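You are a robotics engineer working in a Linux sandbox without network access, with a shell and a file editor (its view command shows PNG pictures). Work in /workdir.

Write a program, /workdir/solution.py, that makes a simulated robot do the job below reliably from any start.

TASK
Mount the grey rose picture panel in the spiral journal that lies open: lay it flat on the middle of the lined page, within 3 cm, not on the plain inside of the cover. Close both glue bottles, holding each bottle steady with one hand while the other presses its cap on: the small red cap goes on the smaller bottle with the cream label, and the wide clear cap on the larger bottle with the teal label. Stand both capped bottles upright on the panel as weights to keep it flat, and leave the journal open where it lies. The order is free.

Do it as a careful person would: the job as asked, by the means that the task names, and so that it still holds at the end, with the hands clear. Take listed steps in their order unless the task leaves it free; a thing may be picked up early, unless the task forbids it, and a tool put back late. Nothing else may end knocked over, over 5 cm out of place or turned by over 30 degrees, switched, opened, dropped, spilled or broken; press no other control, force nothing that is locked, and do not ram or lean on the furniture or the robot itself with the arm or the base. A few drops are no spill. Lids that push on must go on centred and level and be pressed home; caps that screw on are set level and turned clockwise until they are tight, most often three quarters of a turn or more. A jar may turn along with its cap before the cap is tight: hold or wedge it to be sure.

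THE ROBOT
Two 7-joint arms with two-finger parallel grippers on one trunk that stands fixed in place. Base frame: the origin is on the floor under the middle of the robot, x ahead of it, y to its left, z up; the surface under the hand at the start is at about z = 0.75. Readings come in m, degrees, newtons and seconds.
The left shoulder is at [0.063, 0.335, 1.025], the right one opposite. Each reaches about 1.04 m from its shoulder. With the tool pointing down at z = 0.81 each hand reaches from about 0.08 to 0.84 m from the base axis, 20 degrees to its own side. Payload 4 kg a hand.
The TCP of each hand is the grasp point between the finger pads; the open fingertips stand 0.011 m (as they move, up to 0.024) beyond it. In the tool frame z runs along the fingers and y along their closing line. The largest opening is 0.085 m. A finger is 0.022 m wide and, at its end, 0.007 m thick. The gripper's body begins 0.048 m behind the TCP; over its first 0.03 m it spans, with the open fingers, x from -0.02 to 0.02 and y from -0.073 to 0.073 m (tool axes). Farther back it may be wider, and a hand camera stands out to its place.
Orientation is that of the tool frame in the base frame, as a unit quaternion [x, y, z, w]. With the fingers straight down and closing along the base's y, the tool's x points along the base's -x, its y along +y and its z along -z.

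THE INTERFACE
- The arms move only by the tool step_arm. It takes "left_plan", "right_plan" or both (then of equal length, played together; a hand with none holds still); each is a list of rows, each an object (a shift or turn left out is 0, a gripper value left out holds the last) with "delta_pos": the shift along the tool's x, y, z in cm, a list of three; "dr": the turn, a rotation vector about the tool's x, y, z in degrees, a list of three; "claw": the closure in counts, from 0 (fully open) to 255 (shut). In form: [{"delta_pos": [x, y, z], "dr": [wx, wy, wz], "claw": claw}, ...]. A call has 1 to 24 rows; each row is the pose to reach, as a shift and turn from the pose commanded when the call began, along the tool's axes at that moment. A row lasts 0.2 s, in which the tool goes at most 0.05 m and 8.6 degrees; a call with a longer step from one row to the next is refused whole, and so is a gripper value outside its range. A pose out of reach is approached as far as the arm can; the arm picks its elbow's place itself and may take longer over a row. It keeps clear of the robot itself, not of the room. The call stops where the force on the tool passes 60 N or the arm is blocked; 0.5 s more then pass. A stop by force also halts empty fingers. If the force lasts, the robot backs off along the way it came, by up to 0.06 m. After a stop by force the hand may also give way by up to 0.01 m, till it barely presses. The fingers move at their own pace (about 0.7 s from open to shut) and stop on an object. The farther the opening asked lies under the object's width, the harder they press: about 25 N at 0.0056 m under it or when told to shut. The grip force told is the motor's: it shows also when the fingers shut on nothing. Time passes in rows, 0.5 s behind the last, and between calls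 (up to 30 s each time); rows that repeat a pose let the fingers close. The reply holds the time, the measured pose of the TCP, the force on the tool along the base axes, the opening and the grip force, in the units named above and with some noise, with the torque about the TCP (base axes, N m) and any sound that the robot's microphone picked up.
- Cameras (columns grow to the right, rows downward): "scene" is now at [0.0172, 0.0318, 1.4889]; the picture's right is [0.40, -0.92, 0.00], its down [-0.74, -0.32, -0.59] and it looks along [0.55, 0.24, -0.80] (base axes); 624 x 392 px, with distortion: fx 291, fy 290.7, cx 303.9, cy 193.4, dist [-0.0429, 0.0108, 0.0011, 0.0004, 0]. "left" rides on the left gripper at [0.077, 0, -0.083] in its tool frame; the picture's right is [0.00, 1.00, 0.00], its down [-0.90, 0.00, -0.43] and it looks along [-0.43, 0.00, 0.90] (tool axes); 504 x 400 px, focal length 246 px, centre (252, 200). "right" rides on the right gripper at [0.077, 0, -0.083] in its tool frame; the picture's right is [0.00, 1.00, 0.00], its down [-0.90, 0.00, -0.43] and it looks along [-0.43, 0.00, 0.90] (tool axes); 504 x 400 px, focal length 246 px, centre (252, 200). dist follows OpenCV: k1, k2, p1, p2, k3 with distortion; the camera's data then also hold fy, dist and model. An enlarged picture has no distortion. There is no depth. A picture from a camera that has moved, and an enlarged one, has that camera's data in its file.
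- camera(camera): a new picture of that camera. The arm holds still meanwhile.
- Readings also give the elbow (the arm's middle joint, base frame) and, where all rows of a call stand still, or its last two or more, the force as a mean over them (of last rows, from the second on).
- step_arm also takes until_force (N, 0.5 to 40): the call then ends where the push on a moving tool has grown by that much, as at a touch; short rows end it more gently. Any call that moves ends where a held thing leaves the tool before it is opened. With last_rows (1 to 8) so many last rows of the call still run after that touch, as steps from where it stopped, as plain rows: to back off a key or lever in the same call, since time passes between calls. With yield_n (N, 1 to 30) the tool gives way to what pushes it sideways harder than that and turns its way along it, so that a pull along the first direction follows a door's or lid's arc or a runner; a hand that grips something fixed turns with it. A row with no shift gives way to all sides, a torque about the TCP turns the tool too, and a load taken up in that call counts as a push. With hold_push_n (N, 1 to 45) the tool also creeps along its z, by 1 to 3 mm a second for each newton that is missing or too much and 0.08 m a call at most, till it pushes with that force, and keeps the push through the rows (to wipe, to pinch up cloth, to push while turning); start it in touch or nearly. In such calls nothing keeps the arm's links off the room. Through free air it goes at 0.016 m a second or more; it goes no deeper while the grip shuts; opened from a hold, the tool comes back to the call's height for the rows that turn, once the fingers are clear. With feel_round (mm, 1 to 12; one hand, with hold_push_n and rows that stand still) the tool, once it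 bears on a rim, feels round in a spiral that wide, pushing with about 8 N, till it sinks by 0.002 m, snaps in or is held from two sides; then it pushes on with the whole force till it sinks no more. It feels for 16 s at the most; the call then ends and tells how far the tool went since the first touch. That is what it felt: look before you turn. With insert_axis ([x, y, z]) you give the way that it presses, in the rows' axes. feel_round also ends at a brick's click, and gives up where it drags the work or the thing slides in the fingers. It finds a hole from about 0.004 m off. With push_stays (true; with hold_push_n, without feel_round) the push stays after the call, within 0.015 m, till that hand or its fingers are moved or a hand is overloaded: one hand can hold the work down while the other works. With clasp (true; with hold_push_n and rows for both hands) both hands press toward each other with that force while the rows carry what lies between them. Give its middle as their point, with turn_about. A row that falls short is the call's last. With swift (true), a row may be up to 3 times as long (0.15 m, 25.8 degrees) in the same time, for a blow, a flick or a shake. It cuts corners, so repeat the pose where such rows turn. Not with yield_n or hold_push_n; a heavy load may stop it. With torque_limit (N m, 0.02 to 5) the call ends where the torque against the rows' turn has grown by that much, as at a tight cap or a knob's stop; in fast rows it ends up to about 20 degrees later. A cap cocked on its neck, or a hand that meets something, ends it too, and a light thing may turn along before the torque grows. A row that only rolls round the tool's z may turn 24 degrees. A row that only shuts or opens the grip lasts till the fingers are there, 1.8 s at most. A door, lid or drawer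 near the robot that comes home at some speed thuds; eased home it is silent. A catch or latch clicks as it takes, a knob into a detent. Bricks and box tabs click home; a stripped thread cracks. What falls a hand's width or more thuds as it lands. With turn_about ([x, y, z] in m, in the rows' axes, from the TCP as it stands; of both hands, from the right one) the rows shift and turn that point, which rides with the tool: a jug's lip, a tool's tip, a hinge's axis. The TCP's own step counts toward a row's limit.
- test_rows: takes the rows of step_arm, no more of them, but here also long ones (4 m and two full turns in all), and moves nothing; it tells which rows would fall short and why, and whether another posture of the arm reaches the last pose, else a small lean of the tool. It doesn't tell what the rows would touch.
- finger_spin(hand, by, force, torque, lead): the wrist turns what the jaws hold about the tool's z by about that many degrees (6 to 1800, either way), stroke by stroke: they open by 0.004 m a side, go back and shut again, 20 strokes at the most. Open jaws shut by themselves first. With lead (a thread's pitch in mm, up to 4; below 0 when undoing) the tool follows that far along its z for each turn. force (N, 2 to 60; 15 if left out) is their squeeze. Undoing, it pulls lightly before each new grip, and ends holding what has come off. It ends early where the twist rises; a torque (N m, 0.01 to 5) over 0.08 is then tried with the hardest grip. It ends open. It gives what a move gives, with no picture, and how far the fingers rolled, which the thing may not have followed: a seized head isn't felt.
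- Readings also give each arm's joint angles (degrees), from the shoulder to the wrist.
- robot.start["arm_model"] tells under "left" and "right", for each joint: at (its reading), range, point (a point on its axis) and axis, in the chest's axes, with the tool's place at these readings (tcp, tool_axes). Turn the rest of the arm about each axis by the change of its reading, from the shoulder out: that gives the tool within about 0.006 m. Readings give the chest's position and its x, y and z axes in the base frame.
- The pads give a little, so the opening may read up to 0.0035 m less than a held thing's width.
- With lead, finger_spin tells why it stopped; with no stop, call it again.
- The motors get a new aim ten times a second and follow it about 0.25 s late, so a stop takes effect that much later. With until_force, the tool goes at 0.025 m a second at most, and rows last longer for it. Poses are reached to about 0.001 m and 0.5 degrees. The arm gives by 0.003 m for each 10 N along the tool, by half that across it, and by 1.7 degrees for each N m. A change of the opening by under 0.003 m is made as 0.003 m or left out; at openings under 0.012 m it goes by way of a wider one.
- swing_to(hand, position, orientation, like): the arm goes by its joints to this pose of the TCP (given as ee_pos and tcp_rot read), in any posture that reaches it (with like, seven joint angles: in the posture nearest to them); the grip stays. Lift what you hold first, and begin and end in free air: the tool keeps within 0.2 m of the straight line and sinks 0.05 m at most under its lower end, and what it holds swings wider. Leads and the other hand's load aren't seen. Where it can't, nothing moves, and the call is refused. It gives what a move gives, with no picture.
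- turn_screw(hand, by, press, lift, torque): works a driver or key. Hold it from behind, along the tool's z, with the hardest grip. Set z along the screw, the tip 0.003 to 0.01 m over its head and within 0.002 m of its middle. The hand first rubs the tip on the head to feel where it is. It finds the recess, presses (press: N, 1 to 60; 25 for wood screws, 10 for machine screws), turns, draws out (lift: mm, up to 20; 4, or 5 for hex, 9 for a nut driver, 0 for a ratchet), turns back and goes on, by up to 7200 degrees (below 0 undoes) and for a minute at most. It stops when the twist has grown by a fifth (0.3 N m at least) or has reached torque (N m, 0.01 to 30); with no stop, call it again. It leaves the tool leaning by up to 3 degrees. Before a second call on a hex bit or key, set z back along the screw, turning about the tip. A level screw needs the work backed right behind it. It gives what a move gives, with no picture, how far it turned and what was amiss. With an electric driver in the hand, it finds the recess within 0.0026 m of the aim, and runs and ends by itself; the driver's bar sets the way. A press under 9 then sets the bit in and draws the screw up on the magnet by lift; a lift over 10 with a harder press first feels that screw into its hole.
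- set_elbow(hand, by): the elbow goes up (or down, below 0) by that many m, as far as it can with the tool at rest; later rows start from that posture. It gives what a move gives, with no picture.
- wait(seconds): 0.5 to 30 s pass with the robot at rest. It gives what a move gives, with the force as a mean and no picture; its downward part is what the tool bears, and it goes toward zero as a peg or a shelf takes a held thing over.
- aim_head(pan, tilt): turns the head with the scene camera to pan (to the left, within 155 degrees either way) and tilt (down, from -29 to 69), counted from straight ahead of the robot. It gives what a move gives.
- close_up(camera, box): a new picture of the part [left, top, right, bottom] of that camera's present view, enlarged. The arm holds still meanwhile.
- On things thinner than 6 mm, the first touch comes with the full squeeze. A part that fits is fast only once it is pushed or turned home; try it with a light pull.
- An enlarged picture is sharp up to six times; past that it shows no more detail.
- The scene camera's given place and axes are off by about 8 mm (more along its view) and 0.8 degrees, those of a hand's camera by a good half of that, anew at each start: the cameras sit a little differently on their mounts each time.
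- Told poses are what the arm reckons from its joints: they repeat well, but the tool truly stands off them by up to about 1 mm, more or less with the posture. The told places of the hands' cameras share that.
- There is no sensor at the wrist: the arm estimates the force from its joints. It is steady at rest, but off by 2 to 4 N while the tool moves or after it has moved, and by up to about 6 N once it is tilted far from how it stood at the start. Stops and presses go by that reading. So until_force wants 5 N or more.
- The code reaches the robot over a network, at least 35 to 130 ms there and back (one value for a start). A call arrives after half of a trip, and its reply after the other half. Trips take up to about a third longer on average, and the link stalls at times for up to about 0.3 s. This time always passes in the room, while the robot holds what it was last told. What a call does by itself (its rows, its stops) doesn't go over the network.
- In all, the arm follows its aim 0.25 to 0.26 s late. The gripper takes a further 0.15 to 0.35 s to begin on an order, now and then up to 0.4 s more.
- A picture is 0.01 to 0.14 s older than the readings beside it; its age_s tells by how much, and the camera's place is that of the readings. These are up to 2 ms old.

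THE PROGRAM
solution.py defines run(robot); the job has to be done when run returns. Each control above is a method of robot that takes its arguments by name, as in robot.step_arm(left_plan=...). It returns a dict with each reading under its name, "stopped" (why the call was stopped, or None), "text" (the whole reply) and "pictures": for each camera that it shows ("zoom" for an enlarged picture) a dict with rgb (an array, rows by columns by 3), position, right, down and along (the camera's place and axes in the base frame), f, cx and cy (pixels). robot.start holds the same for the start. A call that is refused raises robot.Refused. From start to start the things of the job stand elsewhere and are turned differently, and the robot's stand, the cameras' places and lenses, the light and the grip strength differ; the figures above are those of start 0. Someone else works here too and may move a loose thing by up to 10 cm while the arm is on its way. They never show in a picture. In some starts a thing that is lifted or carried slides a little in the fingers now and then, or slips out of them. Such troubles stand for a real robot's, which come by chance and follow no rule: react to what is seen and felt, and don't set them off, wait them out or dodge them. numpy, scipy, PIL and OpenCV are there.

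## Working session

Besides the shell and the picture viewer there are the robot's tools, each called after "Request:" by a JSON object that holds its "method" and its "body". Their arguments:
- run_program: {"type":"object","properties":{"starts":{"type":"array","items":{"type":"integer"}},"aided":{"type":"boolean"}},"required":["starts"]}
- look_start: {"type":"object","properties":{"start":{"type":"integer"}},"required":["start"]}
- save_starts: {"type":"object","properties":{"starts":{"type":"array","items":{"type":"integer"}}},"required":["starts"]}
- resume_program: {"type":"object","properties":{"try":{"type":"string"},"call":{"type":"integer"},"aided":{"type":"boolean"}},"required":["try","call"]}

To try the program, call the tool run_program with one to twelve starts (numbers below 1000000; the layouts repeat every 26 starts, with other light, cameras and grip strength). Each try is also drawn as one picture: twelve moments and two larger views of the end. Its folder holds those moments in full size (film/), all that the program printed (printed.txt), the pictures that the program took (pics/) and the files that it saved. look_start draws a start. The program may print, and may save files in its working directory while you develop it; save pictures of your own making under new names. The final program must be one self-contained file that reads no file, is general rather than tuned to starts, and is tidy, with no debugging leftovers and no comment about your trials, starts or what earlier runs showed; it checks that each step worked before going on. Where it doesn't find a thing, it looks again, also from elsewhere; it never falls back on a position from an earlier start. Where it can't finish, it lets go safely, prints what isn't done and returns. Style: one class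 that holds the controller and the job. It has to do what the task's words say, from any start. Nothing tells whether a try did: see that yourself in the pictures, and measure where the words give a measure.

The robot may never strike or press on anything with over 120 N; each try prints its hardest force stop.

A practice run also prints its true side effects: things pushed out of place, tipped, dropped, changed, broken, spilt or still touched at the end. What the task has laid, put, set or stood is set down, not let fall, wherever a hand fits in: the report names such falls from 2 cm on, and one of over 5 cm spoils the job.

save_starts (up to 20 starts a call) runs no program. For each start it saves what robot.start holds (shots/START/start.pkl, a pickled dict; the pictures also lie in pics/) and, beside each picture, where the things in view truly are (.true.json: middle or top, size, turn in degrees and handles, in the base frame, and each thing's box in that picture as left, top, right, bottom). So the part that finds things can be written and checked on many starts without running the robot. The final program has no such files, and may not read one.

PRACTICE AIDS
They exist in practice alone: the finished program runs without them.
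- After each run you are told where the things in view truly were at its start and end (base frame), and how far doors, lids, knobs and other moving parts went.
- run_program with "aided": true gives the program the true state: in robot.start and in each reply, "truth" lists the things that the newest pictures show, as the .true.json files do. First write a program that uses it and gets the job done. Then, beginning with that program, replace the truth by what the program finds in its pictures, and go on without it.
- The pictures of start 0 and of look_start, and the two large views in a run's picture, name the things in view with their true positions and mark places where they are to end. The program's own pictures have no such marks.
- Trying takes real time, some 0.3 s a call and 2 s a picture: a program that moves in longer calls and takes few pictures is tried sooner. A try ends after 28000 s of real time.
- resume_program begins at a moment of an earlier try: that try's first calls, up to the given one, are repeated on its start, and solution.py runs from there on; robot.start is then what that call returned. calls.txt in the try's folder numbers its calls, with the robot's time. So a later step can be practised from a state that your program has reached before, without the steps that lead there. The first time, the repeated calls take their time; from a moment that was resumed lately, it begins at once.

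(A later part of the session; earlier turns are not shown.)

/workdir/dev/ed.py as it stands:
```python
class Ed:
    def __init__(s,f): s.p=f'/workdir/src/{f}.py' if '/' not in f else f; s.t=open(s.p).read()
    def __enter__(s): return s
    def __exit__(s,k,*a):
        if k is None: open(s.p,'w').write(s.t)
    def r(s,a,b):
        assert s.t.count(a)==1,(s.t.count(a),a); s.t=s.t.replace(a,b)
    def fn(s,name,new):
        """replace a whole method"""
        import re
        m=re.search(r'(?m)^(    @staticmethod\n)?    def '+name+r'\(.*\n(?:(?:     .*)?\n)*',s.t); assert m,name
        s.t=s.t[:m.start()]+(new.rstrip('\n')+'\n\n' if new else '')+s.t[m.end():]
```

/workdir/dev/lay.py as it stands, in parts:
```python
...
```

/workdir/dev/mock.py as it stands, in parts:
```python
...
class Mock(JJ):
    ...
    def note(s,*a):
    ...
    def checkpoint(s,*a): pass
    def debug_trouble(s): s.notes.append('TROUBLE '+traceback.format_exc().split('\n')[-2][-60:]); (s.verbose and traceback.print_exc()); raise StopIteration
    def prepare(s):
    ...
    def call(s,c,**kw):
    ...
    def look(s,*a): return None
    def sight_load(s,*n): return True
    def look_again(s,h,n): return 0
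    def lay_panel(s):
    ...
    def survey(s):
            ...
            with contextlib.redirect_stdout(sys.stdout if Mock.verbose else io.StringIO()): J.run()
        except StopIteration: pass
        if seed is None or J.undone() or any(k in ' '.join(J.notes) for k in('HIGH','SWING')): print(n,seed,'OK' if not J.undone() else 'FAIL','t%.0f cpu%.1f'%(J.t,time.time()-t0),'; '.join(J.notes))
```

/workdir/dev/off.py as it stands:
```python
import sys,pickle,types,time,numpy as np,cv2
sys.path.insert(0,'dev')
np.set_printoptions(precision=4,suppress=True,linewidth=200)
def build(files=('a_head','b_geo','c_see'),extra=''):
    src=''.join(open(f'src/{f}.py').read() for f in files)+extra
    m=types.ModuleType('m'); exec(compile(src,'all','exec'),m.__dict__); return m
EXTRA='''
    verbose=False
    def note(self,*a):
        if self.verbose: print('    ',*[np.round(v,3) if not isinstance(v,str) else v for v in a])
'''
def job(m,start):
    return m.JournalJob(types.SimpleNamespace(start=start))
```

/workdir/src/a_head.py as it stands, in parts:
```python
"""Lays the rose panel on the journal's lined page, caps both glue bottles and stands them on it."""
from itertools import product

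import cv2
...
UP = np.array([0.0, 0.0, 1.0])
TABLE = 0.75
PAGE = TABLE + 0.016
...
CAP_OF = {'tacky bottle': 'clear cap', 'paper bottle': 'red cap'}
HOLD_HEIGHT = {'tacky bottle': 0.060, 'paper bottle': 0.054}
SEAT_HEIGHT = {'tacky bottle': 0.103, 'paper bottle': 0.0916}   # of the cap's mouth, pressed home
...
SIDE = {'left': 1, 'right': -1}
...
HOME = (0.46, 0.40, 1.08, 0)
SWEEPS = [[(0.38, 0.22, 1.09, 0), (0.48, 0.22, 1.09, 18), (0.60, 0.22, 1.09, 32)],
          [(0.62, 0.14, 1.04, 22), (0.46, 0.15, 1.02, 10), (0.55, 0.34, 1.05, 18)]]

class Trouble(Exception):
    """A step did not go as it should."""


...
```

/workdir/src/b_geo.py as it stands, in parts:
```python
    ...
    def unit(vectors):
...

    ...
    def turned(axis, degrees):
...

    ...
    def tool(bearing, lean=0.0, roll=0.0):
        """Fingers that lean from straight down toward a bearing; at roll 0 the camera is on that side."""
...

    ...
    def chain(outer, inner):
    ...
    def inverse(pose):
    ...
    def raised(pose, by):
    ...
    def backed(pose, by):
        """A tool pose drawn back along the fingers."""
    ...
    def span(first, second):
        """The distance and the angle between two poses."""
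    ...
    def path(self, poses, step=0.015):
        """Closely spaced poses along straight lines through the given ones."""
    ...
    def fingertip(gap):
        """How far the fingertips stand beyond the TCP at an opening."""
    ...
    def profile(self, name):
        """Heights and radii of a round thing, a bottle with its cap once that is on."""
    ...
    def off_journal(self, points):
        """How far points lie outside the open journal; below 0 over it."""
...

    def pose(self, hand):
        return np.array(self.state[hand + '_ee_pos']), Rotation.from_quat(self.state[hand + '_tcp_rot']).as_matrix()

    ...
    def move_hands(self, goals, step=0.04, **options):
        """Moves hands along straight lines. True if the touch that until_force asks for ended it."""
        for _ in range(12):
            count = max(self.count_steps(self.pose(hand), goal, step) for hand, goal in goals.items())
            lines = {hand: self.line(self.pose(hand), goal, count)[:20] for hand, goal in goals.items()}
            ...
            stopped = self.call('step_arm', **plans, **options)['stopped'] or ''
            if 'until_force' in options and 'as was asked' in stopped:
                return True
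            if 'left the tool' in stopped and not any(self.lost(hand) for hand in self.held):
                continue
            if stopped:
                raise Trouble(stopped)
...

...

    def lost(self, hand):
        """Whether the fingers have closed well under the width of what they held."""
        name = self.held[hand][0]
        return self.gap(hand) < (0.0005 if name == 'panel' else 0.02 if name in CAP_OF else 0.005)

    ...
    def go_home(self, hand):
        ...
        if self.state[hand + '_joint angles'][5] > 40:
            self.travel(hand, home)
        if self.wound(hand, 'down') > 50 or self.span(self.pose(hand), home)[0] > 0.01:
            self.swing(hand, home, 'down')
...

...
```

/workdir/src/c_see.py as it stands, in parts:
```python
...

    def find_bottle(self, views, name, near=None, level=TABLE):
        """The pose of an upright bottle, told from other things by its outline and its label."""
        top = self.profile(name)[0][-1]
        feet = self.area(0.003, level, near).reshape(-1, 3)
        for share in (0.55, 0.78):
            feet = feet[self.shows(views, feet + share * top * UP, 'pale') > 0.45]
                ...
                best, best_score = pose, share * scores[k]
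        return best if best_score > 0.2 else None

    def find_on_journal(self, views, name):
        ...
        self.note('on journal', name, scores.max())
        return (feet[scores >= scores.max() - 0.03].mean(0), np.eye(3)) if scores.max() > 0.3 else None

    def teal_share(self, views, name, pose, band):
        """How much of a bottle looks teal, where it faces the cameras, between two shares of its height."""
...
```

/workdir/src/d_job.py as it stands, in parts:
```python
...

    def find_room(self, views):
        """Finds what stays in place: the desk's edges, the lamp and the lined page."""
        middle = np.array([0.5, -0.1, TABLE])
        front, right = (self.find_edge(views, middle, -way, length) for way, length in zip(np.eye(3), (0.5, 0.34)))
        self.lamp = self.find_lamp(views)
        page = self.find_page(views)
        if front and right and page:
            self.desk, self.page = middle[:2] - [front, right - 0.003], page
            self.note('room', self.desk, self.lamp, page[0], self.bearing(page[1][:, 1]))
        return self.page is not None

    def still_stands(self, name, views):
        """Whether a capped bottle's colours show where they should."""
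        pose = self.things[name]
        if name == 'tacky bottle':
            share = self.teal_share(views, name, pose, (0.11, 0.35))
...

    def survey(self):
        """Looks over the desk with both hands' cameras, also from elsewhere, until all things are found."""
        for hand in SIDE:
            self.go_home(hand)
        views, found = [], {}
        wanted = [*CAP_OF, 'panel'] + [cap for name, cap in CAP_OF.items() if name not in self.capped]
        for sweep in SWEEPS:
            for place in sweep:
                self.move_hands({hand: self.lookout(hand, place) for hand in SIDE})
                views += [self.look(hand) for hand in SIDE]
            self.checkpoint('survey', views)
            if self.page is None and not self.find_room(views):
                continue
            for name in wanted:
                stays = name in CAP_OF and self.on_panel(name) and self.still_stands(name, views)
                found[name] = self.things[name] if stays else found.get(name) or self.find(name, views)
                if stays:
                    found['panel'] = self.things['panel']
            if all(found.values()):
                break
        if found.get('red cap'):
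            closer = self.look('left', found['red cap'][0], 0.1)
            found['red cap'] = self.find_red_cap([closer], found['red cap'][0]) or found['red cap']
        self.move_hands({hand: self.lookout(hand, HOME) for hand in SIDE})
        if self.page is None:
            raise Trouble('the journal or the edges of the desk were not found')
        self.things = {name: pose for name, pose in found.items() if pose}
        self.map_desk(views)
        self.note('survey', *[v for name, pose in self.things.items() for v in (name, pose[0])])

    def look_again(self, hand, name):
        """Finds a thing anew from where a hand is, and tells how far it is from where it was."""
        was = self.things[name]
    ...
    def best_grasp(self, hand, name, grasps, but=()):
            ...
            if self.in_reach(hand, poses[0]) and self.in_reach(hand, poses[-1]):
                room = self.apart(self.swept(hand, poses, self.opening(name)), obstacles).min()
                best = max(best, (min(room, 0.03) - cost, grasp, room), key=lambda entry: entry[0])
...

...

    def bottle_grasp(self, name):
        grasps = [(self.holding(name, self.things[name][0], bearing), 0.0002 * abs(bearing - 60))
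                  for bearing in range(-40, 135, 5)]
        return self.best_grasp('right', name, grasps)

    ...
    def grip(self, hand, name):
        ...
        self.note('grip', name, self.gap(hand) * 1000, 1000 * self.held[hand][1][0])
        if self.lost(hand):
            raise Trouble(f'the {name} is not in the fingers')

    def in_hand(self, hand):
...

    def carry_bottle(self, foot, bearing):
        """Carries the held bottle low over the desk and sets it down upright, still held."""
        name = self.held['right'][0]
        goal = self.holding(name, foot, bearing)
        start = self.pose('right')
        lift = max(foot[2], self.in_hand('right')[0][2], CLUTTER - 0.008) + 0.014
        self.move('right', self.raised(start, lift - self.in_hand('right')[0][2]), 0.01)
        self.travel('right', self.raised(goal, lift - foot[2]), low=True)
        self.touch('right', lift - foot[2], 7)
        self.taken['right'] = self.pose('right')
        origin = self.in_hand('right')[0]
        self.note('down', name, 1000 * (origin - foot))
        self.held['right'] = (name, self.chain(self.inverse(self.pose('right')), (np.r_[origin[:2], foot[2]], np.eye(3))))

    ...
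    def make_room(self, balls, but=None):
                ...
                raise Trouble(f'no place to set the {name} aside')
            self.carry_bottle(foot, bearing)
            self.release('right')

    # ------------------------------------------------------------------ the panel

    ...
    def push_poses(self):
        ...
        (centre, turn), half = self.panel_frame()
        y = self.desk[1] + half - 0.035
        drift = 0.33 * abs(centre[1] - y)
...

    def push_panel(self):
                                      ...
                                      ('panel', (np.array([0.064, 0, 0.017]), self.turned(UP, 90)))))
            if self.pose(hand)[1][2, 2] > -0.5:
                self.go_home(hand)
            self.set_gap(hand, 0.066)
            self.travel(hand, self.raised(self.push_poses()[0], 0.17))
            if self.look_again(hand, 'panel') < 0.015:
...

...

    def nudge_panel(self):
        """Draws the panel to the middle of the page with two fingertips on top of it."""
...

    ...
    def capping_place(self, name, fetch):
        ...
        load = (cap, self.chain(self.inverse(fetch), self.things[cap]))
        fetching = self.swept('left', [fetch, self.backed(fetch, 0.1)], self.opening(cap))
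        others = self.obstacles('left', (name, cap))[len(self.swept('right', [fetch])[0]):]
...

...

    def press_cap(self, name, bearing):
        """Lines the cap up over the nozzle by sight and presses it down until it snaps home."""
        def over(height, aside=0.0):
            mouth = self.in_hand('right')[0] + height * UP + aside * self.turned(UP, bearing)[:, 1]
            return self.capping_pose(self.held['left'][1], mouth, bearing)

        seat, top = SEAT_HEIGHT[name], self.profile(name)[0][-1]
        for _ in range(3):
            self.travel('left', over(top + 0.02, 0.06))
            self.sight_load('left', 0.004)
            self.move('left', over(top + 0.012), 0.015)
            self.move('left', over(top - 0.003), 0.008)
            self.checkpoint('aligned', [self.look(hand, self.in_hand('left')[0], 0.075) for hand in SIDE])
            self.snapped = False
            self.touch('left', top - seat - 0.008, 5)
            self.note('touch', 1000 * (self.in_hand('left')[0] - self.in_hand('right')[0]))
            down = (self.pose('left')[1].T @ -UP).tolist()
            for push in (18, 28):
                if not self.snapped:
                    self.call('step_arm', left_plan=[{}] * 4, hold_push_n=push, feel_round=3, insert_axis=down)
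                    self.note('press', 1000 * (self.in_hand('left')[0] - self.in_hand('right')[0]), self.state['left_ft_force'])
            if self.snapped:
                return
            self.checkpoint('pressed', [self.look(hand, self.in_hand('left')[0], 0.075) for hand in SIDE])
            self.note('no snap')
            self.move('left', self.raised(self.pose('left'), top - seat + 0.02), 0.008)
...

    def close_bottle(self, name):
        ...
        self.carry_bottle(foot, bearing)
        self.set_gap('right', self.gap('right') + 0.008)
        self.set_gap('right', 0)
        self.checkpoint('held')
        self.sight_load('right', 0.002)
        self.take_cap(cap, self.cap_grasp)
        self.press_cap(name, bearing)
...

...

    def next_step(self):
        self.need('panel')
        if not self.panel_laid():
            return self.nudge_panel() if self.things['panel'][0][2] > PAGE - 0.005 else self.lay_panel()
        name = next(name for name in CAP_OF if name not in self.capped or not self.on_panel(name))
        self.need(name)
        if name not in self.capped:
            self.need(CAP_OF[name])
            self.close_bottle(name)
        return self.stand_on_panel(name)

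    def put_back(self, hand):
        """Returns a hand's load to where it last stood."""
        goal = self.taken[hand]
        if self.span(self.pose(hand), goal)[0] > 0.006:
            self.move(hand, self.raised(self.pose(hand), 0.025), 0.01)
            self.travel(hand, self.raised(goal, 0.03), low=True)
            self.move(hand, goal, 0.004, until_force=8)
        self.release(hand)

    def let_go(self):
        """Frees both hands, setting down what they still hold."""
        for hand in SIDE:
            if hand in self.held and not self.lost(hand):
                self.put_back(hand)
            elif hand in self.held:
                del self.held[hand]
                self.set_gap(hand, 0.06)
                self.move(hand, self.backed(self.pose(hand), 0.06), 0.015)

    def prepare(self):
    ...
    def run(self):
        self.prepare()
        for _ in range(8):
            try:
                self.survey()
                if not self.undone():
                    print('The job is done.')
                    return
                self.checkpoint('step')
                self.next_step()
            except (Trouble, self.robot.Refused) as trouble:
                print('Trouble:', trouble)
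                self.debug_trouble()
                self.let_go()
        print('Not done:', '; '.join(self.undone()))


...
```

```bash
cd /workdir && cp -r src src_018 && python3 - <<'E'
import sys; sys.path.insert(0,'dev')
from ed import Ed
with Ed('a_head') as e:
    e.r("from itertools import product\n","from contextlib import contextmanager\nfrom itertools import product\n")
    e.r("HOLD_HEIGHT =","""GRIP_WIDTH = {'panel': 0.0011, 'tacky bottle': 0.041, 'paper bottle': 0.033, 'clear cap': 0.0135, 'red cap': 0.0123}
OPENING = {'panel': 0.028, 'tacky bottle': 0.070, 'paper bottle': 0.062, 'clear cap': 0.035, 'red cap': 0.026}
HOLD_HEIGHT =""")
with Ed('c_see') as e:
    e.r("if scores.max() > 0.3 else None\n\n    def teal_share","if scores.max() > 0.22 else None\n\n    def teal_share")
    e.r("def find_bottle(self, views, name, near=None, level=TABLE):","def find_bottle(self, views, name, near, least):")
    e.r("""        feet = self.area(0.003, level, near).reshape(-1, 3)
        for share""","""        feet = self.area(0.003, TABLE, near).reshape(-1, 3)
        for share""")
    e.r("return best if best_score > 0.2 else None","return best if best_score > least else None")
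with Ed('b_geo') as e:
    e.r("""        for _ in range(12):
            count = max(""","""        secure = [hand for hand in self.held if not self.lost(hand)]
        for _ in range(12):
            count = max(""")
    e.r("""            if 'until_force' in options and 'as was asked' in stopped:
                return True
            if 'left the tool' in stopped and not any(self.lost(hand) for hand in self.held):
                continue
""","""            for hand in filter(self.lost, secure):
                raise Trouble(f'the {self.held[hand][0]} slipped in the fingers')
            if 'until_force' in options and 'as was asked' in stopped:
                return True
            if 'left the tool' in stopped:
                continue
""")
    e.fn('lost','''    def lost(self, hand):
        """Whether the fingers have closed well under the width of what they held."""
        return self.gap(hand) < 0.65 * GRIP_WIDTH[self.held[hand][0]]
''')
    e.r("""            self.travel(hand, home)
        if self.wound""","""            with self.attempt():
                self.travel(hand, home)
        if self.wound""")
    e.r("""    def pose(self, hand):""",'''    @contextmanager
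    def attempt(self):
        """Runs steps that may fail; their trouble is told, and the job goes on after them."""
        try:
            yield
        except (Trouble, self.robot.Refused) as trouble:
            print('Trouble:', trouble)
            self.debug_trouble()

    def pose(self, hand):''')
with Ed('d_job') as e:
    e.fn('find','''    def find(self, name, views, near=None, least=0.25):
        if name == 'panel':
            return self.find_panel(views, self.page[0], PAGE) or self.find_panel(views, near)
        if name in CAP_OF:
            on_journal = name in self.capped and self.find_on_journal(views, name)
            return on_journal or self.find_bottle(views, name, near, least)
        return self.find_clear_cap(views, near) if name == 'clear cap' else self.find_red_cap(views, near)
''')
    e.fn('find_room','''    def find_room(self, views):
        """Finds the desk's edges and the lamp."""
        middle = np.array([0.5, -0.1, TABLE])
        front, right = (self.find_edge(views, middle, -way, length) for way, length in zip(np.eye(3), (0.5, 0.34)))
        self.lamp = self.find_lamp(views)
        if front and right:
            self.desk = middle[:2] - [front, right - 0.003]

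    def follow_page(self, views):
        """Finds the lined page anew; a panel that lies on it has gone along with it."""
        page = self.find_page(views)
        if page and self.panel_laid():
            self.things['panel'] = self.chain(page, self.chain(self.inverse(self.page), self.things['panel']))
        self.page = page or self.page
''')
    e.fn('still_stands','')
    e.fn('survey','''    def survey(self):
        """Looks over the desk with both hands' cameras, also from elsewhere, until all things are found."""
        for hand in SIDE:
            self.go_home(hand)
        views, found = [], {}
        wanted = [*CAP_OF] + [cap for name, cap in CAP_OF.items() if name not in self.capped]
        for sweep, least in zip(SWEEPS, (0.42, 0.25)):
            for place in sweep:
                self.move_hands({hand: self.lookout(hand, place) for hand in SIDE})
                views += [self.look(hand) for hand in SIDE]
            self.checkpoint('survey', views)
            if self.desk is None:
                self.find_room(views)
            self.follow_page(views)
            if self.desk is None or self.page is None:
                continue
            for name in wanted:
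                found[name] = found.get(name) or self.find(name, views, None, least)
            covered = self.panel_laid() and any(found[name] and found[name][0][2] > PAGE for name in CAP_OF)
            found['panel'] = self.things['panel'] if covered else found.get('panel') or self.find('panel', views)
            if all(found.values()):
                break
        if found.get('red cap'):
            closer = self.look('left', found['red cap'][0], 0.1)
            found['red cap'] = self.find_red_cap([closer], found['red cap'][0]) or found['red cap']
        self.move_hands({hand: self.lookout(hand, HOME) for hand in SIDE})
        if not found:
            raise Trouble('the journal or the edges of the desk were not found')
        self.things = {name: pose for name, pose in found.items() if pose}
        self.map_desk(views)
        self.note('survey', self.page[0], *[v for name, pose in self.things.items() for v in (name, pose[0])])
''')
    e.fn('opening','')
    e.t=e.t.replace('self.opening(name)','OPENING[name]').replace('self.opening(cap)','OPENING[cap]')
    e.r("""    def bottle_grasp(self, name):
        grasps = [(self.holding(name, self.things[name][0], bearing), 0.0002 * abs(bearing - 60))
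                  for bearing in range(-40, 135, 5)]
""","""    def bottle_grasp(self, name, bearings=range(-40, 135, 5)):
        grasps = [(self.holding(name, self.things[name][0], bearing), 0.0002 * abs(bearing - 60)) for bearing in bearings]
""")
    e.fn('carry_bottle','''    def carry_bottle(self, foot, bearing):
        """Carries the held bottle just high enough to clear things even if it slides, and sets it down upright."""
        name = self.held['right'][0]
        level = self.in_hand('right')[0][2]
        lift = max(foot[2], level, TABLE + 0.008) + 0.031
        self.move('right', self.raised(self.pose('right'), lift - level), 0.01)
        self.travel('right', self.raised(self.holding(name, foot, bearing), lift - foot[2]), low=True)
        self.touch('right', lift - foot[2], 7)
        self.note('down', name, 1000 * (self.in_hand('right')[0] - foot))
        self.release('right')
        self.things[name] = (foot, np.eye(3))
''')
    e.r("""            self.carry_bottle(foot, bearing)
            self.release('right')

    # ---""","""            self.carry_bottle(foot, bearing)

    # ---""")
    e.r("""        self.carry_bottle(foot, bearing)
        self.release('right')

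    # ---""","""        self.carry_bottle(foot, bearing)

    # ---""")
    e.r("y = self.desk[1] + half - 0.035","y = self.desk[1] + half - 0.037")
    e.r("""        if self.pose(hand)[1][2, 2] > -0.5:
            self.go_home(hand)
        self.set_gap(hand, 0.028)
""","""        self.go_home(hand)
        self.set_gap(hand, OPENING['panel'])
""")
    e.r("""        if self.lost(hand):
            raise Trouble('the panel slipped from the fingers')
""","")
    e.fn('nudge_panel','''    def drag_panel(self, shift):
        """Draws the panel along with two fingertips on top of it, where it lies on or against the journal."""
        hand = 'left'
        self.set_gap(hand, 0.048)
        for _ in range(3):
            spot = self.things['panel'][0] + 0.02 * self.unit(shift)
            above = np.r_[spot[:2], PAGE + self.fingertip(0.048) + 0.012], self.tool(self.bearing(self.page[1][:, 1]))
            self.travel(hand, self.raised(above, 0.15))
            if self.look_again(hand, 'panel') < 0.015:
                break
        self.travel(hand, above)
        self.touch(hand, PAGE + 0.012 - spot[2], 5)
        self.call('step_arm', left_plan=[{}] * 3, hold_push_n=6)
        self.move(hand, (self.pose(hand)[0] + shift, above[1]), 0.006, hold_push_n=6)
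        self.move(hand, self.raised(self.pose(hand), 0.04), 0.02)

    def place_panel(self):
        if self.off_journal(self.things['panel'][0]) < 0:
            return self.drag_panel(self.panel_off_page() * [1, 1, 0])
        if self.off_journal(self.swept('right', self.push_poses()[:1], 0.066)[0, :, :3]).min() < 0.0:
            return self.drag_panel(np.array([0, -0.07, 0]))
        return self.lay_panel()
''')
    e.fn('sight_load','''    def check_red_cap(self):
        """Makes sure that both ends of the held red cap still show where the fingers took it."""
        origin, turn = self.in_hand('left')
        view = self.look('left', origin + 0.014 * turn[:, 2], 0.07)
        view['rgb'] = view['whole']
        points, normals = self.outline('red cap', turn.T @ (view['eye'] - origin))
        inner, outer = (origin + (points + by * normals) @ turn.T for by in (-0.004, 0.004))
        contrast = self.contrast(view, inner, outer, 'redness')[np.argsort(normals[:, 2])]
        self.note('sight', np.median(contrast[:3]), np.median(contrast[-3:]))
        if not min(np.median(contrast[:3]), np.median(contrast[-3:])) > 0.35:
            raise Trouble('the red cap has shifted in the fingers')
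''')
    e.fn('press_cap','''    def press_cap(self, name, bearing):
        """Brings the cap over the held bottle's nozzle and presses it down until it snaps home."""
        def over(height, aside=0.0):
            mouth = self.in_hand('right')[0] + height * UP + aside * self.turned(UP, bearing)[:, 1]
            return self.capping_pose(self.held['left'][1], mouth, bearing)

        seat, top = SEAT_HEIGHT[name], self.profile(name)[0][-1]
        self.travel('left', over(top + 0.02, 0.06), low=True)
        self.move('left', over(top + 0.02), 0.015)
        if name == 'paper bottle':
            self.check_red_cap()
        self.snapped = False
        self.move('left', over(top + 0.001), 0.008)
        self.checkpoint('aligned', [self.look(hand, self.in_hand('left')[0], 0.075) for hand in SIDE])
        self.touch('left', top - seat - 0.004, 5)
        self.note('touch', 1000 * (self.in_hand('left')[0] - self.in_hand('right')[0]))
        down = (self.pose('left')[1].T @ -UP).tolist()
        for push in (18, 28):
            if not self.snapped and not self.lost('left'):
                self.call('step_arm', left_plan=[{}] * 4, hold_push_n=push, feel_round=3, insert_axis=down)
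                self.note('press', 1000 * (self.in_hand('left')[0] - self.in_hand('right')[0]), self.state['left_ft_force'])
        if not self.snapped:
            self.checkpoint('pressed', [self.look(hand, self.in_hand('left')[0], 0.075) for hand in SIDE])
            raise Trouble(f'the cap did not snap onto the {name}')
''')
    e.r("""        self.set_gap('right', self.gap('right') + 0.008)
        self.set_gap('right', 0)
        self.checkpoint('held')
        self.sight_load('right', 0.002)
""","""        self.reach_for('right', name, lambda _: self.bottle_grasp(name, [bearing]))
        self.grip('right', name)
        self.checkpoint('held')
""")
    e.fn('need','')
    e.fn('next_step','''    def next_step(self):
        """Does the first part of the job whose things were found."""
        if 'panel' in self.things and not self.panel_laid():
            return self.place_panel()
        for name, cap in CAP_OF.items():
            if name in self.things and cap in self.things:
                self.close_bottle(name)
                return self.stand_on_panel(name) if self.panel_laid() else self.release('right')
            if name in self.things and name in self.capped and self.panel_laid() and not self.on_panel(name):
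                return self.stand_on_panel(name)
        raise Trouble('not all things were found')
''')
    e.fn('put_back','''    def put_back(self, hand):
        """Takes a hand's load back over the place where it last stood; a bottle that hangs loose stays where it is."""
        hanging = self.held[hand][0] in CAP_OF and self.lost(hand)
        if self.span(self.pose(hand), self.taken[hand])[0] > 0.006 and not hanging:
            self.move(hand, self.raised(self.pose(hand), 0.04), 0.01)
            self.travel(hand, self.raised(self.taken[hand], 0.04), low=True)

    def put_down(self, hand):
        height = self.pose(hand)[0][2] - self.taken[hand][0][2]
        if height > 0.003:
            self.move(hand, self.raised(self.pose(hand), -height), 0.004, until_force=8)
''')
    e.fn('let_go','''    def let_go(self):
        """Frees both hands, setting down what they still hold."""
        for hand in [hand for hand in SIDE if hand in self.held]:
            for step in (self.put_back, self.put_down):
                if self.gap(hand) > 0.0005:
                    with self.attempt():
                        step(hand)
            with self.attempt():
                self.release(hand)
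''')
    e.r("""        self.prepare()
        for _ in range(8):
            try:
                self.survey()
                if not self.undone():
                    print('The job is done.')
                    return
                self.checkpoint('step')
                self.next_step()
            except (Trouble, self.robot.Refused) as trouble:
                print('Trouble:', trouble)
                self.debug_trouble()
                self.let_go()
""","""        self.prepare()
        for _ in range(ROUNDS):
            with self.attempt():
                self.survey()
                if not self.undone():
                    print('The job is done.')
                    return
                self.checkpoint('step')
                self.next_step()
            self.let_go()
""")
with Ed('a_head') as e:
    e.r("\n\nclass Trouble","ROUNDS = 16   # of looking and acting; a job without troubles takes four\n\n\nclass Trouble")
with Ed('/workdir/dev/mock.py') as e:
    e.r("    def sight_load(s,*n): return True\n","    def check_red_cap(s): pass\n    def lost(s,h): return False\n")
    e.r("raise StopIteration","raise KeyboardInterrupt"); e.r("except StopIteration","except KeyboardInterrupt")
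E
python3 dev/mk.py dev && time python3 dev/mock.py 'range(26)' '[None]' | cut -c1-200
```

```text
1445 lines
0 None FAIL t79 cpu0.0 station [0.54 0.04 0.75] 55; TROUBLE m.Trouble: no room or reach to take the tacky bottle
1 None OK t265 cpu0.2 park paper bottle; station [ 0.54 -0.01  0.75] 70; shift d4.6 [0.63 0.11] -90; station [0.57 0.02 0.75] 70
2 None OK t230 cpu0.2 station [0.5  0.   0.75] 70; shift d4.6 [0.68 0.11] -90; station [0.6  0.02 0.75] 70
3 None OK t233 cpu0.4 station [0.53 0.05 0.75] 85; shift d5.4 [0.63 0.16] -90; station [0.55 0.07 0.75] 70
4 None OK t266 cpu0.2 park paper bottle; station [ 0.54 -0.01  0.75] 70; shift d4.6 [0.63 0.11] -90; station [0.57 0.02 0.75] 70
5 None OK t236 cpu0.5 station [0.51 0.07 0.75] 70; shift d4.6 [0.73 0.16] -90; station [0.65 0.07 0.75] 80
6 None FAIL t80 cpu0.0 station [0.54 0.04 0.75] 55; TROUBLE m.Trouble: no room or reach to take the tacky bottle
7 None OK t234 cpu0.2 station [0.59 0.04 0.75] 55; shift d4.6 [0.73 0.16] -90; station [0.65 0.07 0.75] 80
8 None OK t237 cpu0.3 station [ 0.54 -0.01  0.75] 70; shift d4.6 [0.68 0.11] -90; station [0.6  0.02 0.75] 70
9 None OK t268 cpu0.5 park paper bottle; station [ 0.54 -0.08  0.75] 70; shift d4.6 [0.68 0.06] -90; station [ 0.62 -0.03  0.75] 70
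10 None OK t237 cpu0.4 station [ 0.49 -0.06  0.75] 70; shift d5.4 [0.63 0.06] -90; station [ 0.55 -0.02  0.75] 70
11 None OK t267 cpu0.4 park paper bottle; station [ 0.49 -0.01  0.75] 70; shift d5.4 [0.58 0.11] -90; station [0.52 0.02 0.75] 70
12 None OK t235 cpu0.2 station [ 0.49 -0.01  0.75] 70; shift d5.4 [0.63 0.11] -90; station [0.57 0.02 0.75] 70
13 None OK t228 cpu0.2 station [ 0.59 -0.01  0.75] 55; shift d4.6 [0.6  0.11] -90; station [0.68 0.   0.75] 80
14 None OK t234 cpu0.2 station [ 0.54 -0.03  0.75] 70; shift d4.6 [0.68 0.11] -90; station [0.62 0.   0.75] 70
15 None OK t233 cpu0.2 station [ 0.54 -0.01  0.75] 70; shift d4.6 [0.71 0.11] -90; station [0.6  0.   0.75] 70
16 None OK t234 cpu0.2 station [ 0.54 -0.01  0.75] 70; shift d4.6 [0.68 0.11] -90; station [0.6  0.02 0.75] 70
17 None OK t266 cpu0.2 park paper bottle; station [ 0.54 -0.01  0.75] 70; shift d4.6 [0.7  0.11] -90; station [0.58 0.03 0.75] 70
18 None OK t247 cpu0.2 park paper bottle; station [ 0.54 -0.06  0.75] 70; shift d4.6 [0.68 0.06] -90; station [ 0.62 -0.03  0.75] 70
19 None OK t235 cpu0.2 station [ 0.47 -0.01  0.75] 70; shift d4.6 [0.68 0.11] -90; station [0.6  0.02 0.75] 70
20 None OK t232 cpu0.2 station [ 0.54 -0.01  0.75] 70; shift d4.6 [0.65 0.11] -90; station [0.58 0.02 0.75] 70
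21 None FAIL t80 cpu0.0 station [0.47 0.04 0.75] 70; TROUBLE m.Trouble: no room or reach to take the tacky bottle
22 None OK t229 cpu0.2 station [ 0.49 -0.01  0.75] 70; shift d5.4 [0.69 0.11] -90; station [0.55 0.02 0.75] 70
23 None OK t230 cpu0.2 station [ 0.54 -0.01  0.75] 70; shift d4.6 [0.68 0.11] -90; station [0.6  0.02 0.75] 70
24 None FAIL t79 cpu0.0 station [0.54 0.04 0.75] 55; TROUBLE m.Trouble: no room or reach to take the tacky bottle
25 None OK t248 cpu0.2 park paper bottle; station [ 0.49 -0.01  0.75] 70; shift d5.4 [0.58 0.11] -90; station [0.52 0.02 0.75] 70
real	0m6.870s
user	0m6.907s
sys	0m0.074s
```

```bash
cd /workdir && python3 - <<'E'
import sys; sys.path.insert(0,'dev')
from ed import Ed
with Ed('d_job') as e:
    e.r("poses = [self.backed(self.holding(name, foot, bearing), by) for by in (0, 0.07)]","poses = [self.backed(self.holding(name, foot, bearing), by) for by in (0, 0.05, 0.1)]")
E
python3 dev/mk.py dev && time python3 dev/mock.py 'range(26)' '[None]' | cut -c1-200;  python3 dev/mock.py 'range(26)' 'range(8)' | cut -c1-250
```

```text
1445 lines
0 None OK t233 cpu0.2 station [0.54 0.04 0.75] 70; shift d4.6 [0.68 0.16] -90; station [0.6  0.07 0.75] 80
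1 None OK t265 cpu0.3 park paper bottle; station [ 0.54 -0.01  0.75] 70; shift d4.6 [0.63 0.11] -90; station [0.57 0.02 0.75] 70
2 None OK t231 cpu0.2 station [0.5  0.   0.75] 70; shift d4.6 [0.68 0.11] -90; station [0.6  0.02 0.75] 70
3 None OK t233 cpu0.4 station [0.53 0.05 0.75] 85; shift d5.4 [0.63 0.16] -90; station [0.55 0.07 0.75] 70
4 None OK t266 cpu0.3 park paper bottle; station [ 0.54 -0.01  0.75] 70; shift d4.6 [0.63 0.11] -90; station [0.57 0.02 0.75] 70
5 None OK t234 cpu0.3 station [0.68 0.07 0.75] 85; shift d4.6 [0.73 0.16] -90; station [0.65 0.07 0.75] 80
6 None OK t232 cpu0.2 station [0.54 0.04 0.75] 70; shift d4.6 [0.68 0.16] -90; station [0.6  0.07 0.75] 80
7 None OK t234 cpu0.2 station [0.59 0.04 0.75] 55; shift d4.6 [0.73 0.16] -90; station [0.65 0.07 0.75] 80
8 None OK t237 cpu0.3 station [ 0.54 -0.01  0.75] 70; shift d4.6 [0.68 0.11] -90; station [0.6  0.02 0.75] 70
9 None OK t268 cpu0.5 park paper bottle; station [ 0.54 -0.08  0.75] 70; shift d4.6 [0.68 0.06] -90; station [ 0.62 -0.03  0.75] 70
10 None OK t237 cpu0.4 station [ 0.49 -0.06  0.75] 70; shift d5.4 [0.63 0.06] -90; station [ 0.55 -0.02  0.75] 70
11 None OK t268 cpu0.4 park paper bottle; station [ 0.49 -0.01  0.75] 70; shift d5.4 [0.58 0.11] -90; station [0.52 0.02 0.75] 70
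12 None OK t235 cpu0.2 station [ 0.49 -0.01  0.75] 70; shift d5.4 [0.63 0.11] -90; station [0.57 0.02 0.75] 70
13 None OK t228 cpu0.2 station [ 0.59 -0.01  0.75] 55; shift d4.6 [0.6  0.11] -90; station [0.68 0.   0.75] 80
14 None OK t235 cpu0.3 station [ 0.54 -0.03  0.75] 70; shift d4.6 [0.68 0.11] -90; station [0.62 0.   0.75] 70
15 None OK t233 cpu0.2 station [ 0.54 -0.01  0.75] 70; shift d4.6 [0.71 0.11] -90; station [0.6  0.   0.75] 70
16 None OK t234 cpu0.3 station [ 0.54 -0.01  0.75] 70; shift d4.6 [0.68 0.11] -90; station [0.6  0.02 0.75] 70
17 None OK t266 cpu0.3 park paper bottle; station [ 0.54 -0.01  0.75] 70; shift d4.6 [0.7  0.11] -90; station [0.58 0.03 0.75] 70
18 None OK t247 cpu0.2 park paper bottle; station [ 0.54 -0.06  0.75] 70; shift d4.6 [0.68 0.06] -90; station [ 0.62 -0.03  0.75] 70
19 None OK t236 cpu0.3 station [ 0.47 -0.01  0.75] 70; shift d4.6 [0.68 0.11] -90; station [0.6  0.02 0.75] 70
20 None OK t232 cpu0.2 station [ 0.54 -0.01  0.75] 70; shift d4.6 [0.65 0.11] -90; station [0.58 0.02 0.75] 70
21 None OK t233 cpu0.2 station [0.47 0.04 0.75] 85; shift d5.4 [0.63 0.16] -90; station [0.55 0.07 0.75] 70
22 None OK t230 cpu0.2 station [ 0.49 -0.01  0.75] 70; shift d5.4 [0.69 0.11] -90; station [0.55 0.02 0.75] 70
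23 None OK t231 cpu0.2 station [ 0.54 -0.01  0.75] 70; shift d4.6 [0.68 0.11] -90; station [0.6  0.02 0.75] 70
24 None OK t231 cpu0.2 station [0.54 0.04 0.75] 70; shift d4.6 [0.68 0.16] -90; station [0.62 0.05 0.75] 80
25 None OK t250 cpu0.3 park paper bottle; station [ 0.49 -0.01  0.75] 70; shift d5.4 [0.58 0.11] -90; station [0.52 0.02 0.75] 70
3 3 OK t271 cpu0.6 moved paper bottle [0.36 0.11]; park paper bottle; HIGH paper bottle; station [0.49 0.04 0.75] 70; shift d5.4 [0.58 0.16] -90; station [0.52 0.07 0.75] 70
6 1 OK t252 cpu0.6 moved tacky bottle [0.83 0.05]; park paper bottle; station [0.54 0.04 0.75] 70; HIGH tacky bottle; shift d4.6 [0.68 0.16] -90; station [0.6  0.07 0.75] 80
6 5 OK t252 cpu0.6 moved tacky bottle [0.84 0.07]; park paper bottle; station [0.54 0.04 0.75] 70; HIGH tacky bottle; shift d4.6 [0.68 0.16] -90; station [0.6  0.07 0.75] 80
10 6 OK t241 cpu0.6 moved paper bottle [ 0.58 -0.07]; station [ 0.49 -0.06  0.75] 70; HIGH tacky bottle; shift d5.4 [0.63 0.06] -90; station [ 0.55 -0.02  0.75] 70
19 3 OK t238 cpu0.5 moved tacky bottle [0.58 0.03]; station [ 0.47 -0.01  0.75] 70; HIGH tacky bottle; shift d4.6 [0.68 0.11] -90; station [0.6  0.02 0.75] 70
real	0m7.581s
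user	0m7.704s
sys	0m0.073s
```

```bash
cd /workdir && python3 - <<'E'
import sys; sys.path.insert(0,'dev')
from ed import Ed
with Ed('d_job') as e:
    e.r("self.bottle_grasp(name, [bearing])","self.bottle_grasp(name, (bearing, bearing + 5, bearing + 10))")
with Ed('/workdir/dev/ev.py') as e:
    e.r("            if 'red' in s and (v[-1]<0.6 or v[-2]>8): out.append(f'{n}:{s}')","            if min(v)<0.55: out.append(f'{n}:{s}')")
E
python3 dev/mk.py dev && python3 dev/mock.py 'range(26)' '[None]' | grep -c OK
```

```text
1445 lines
26
```

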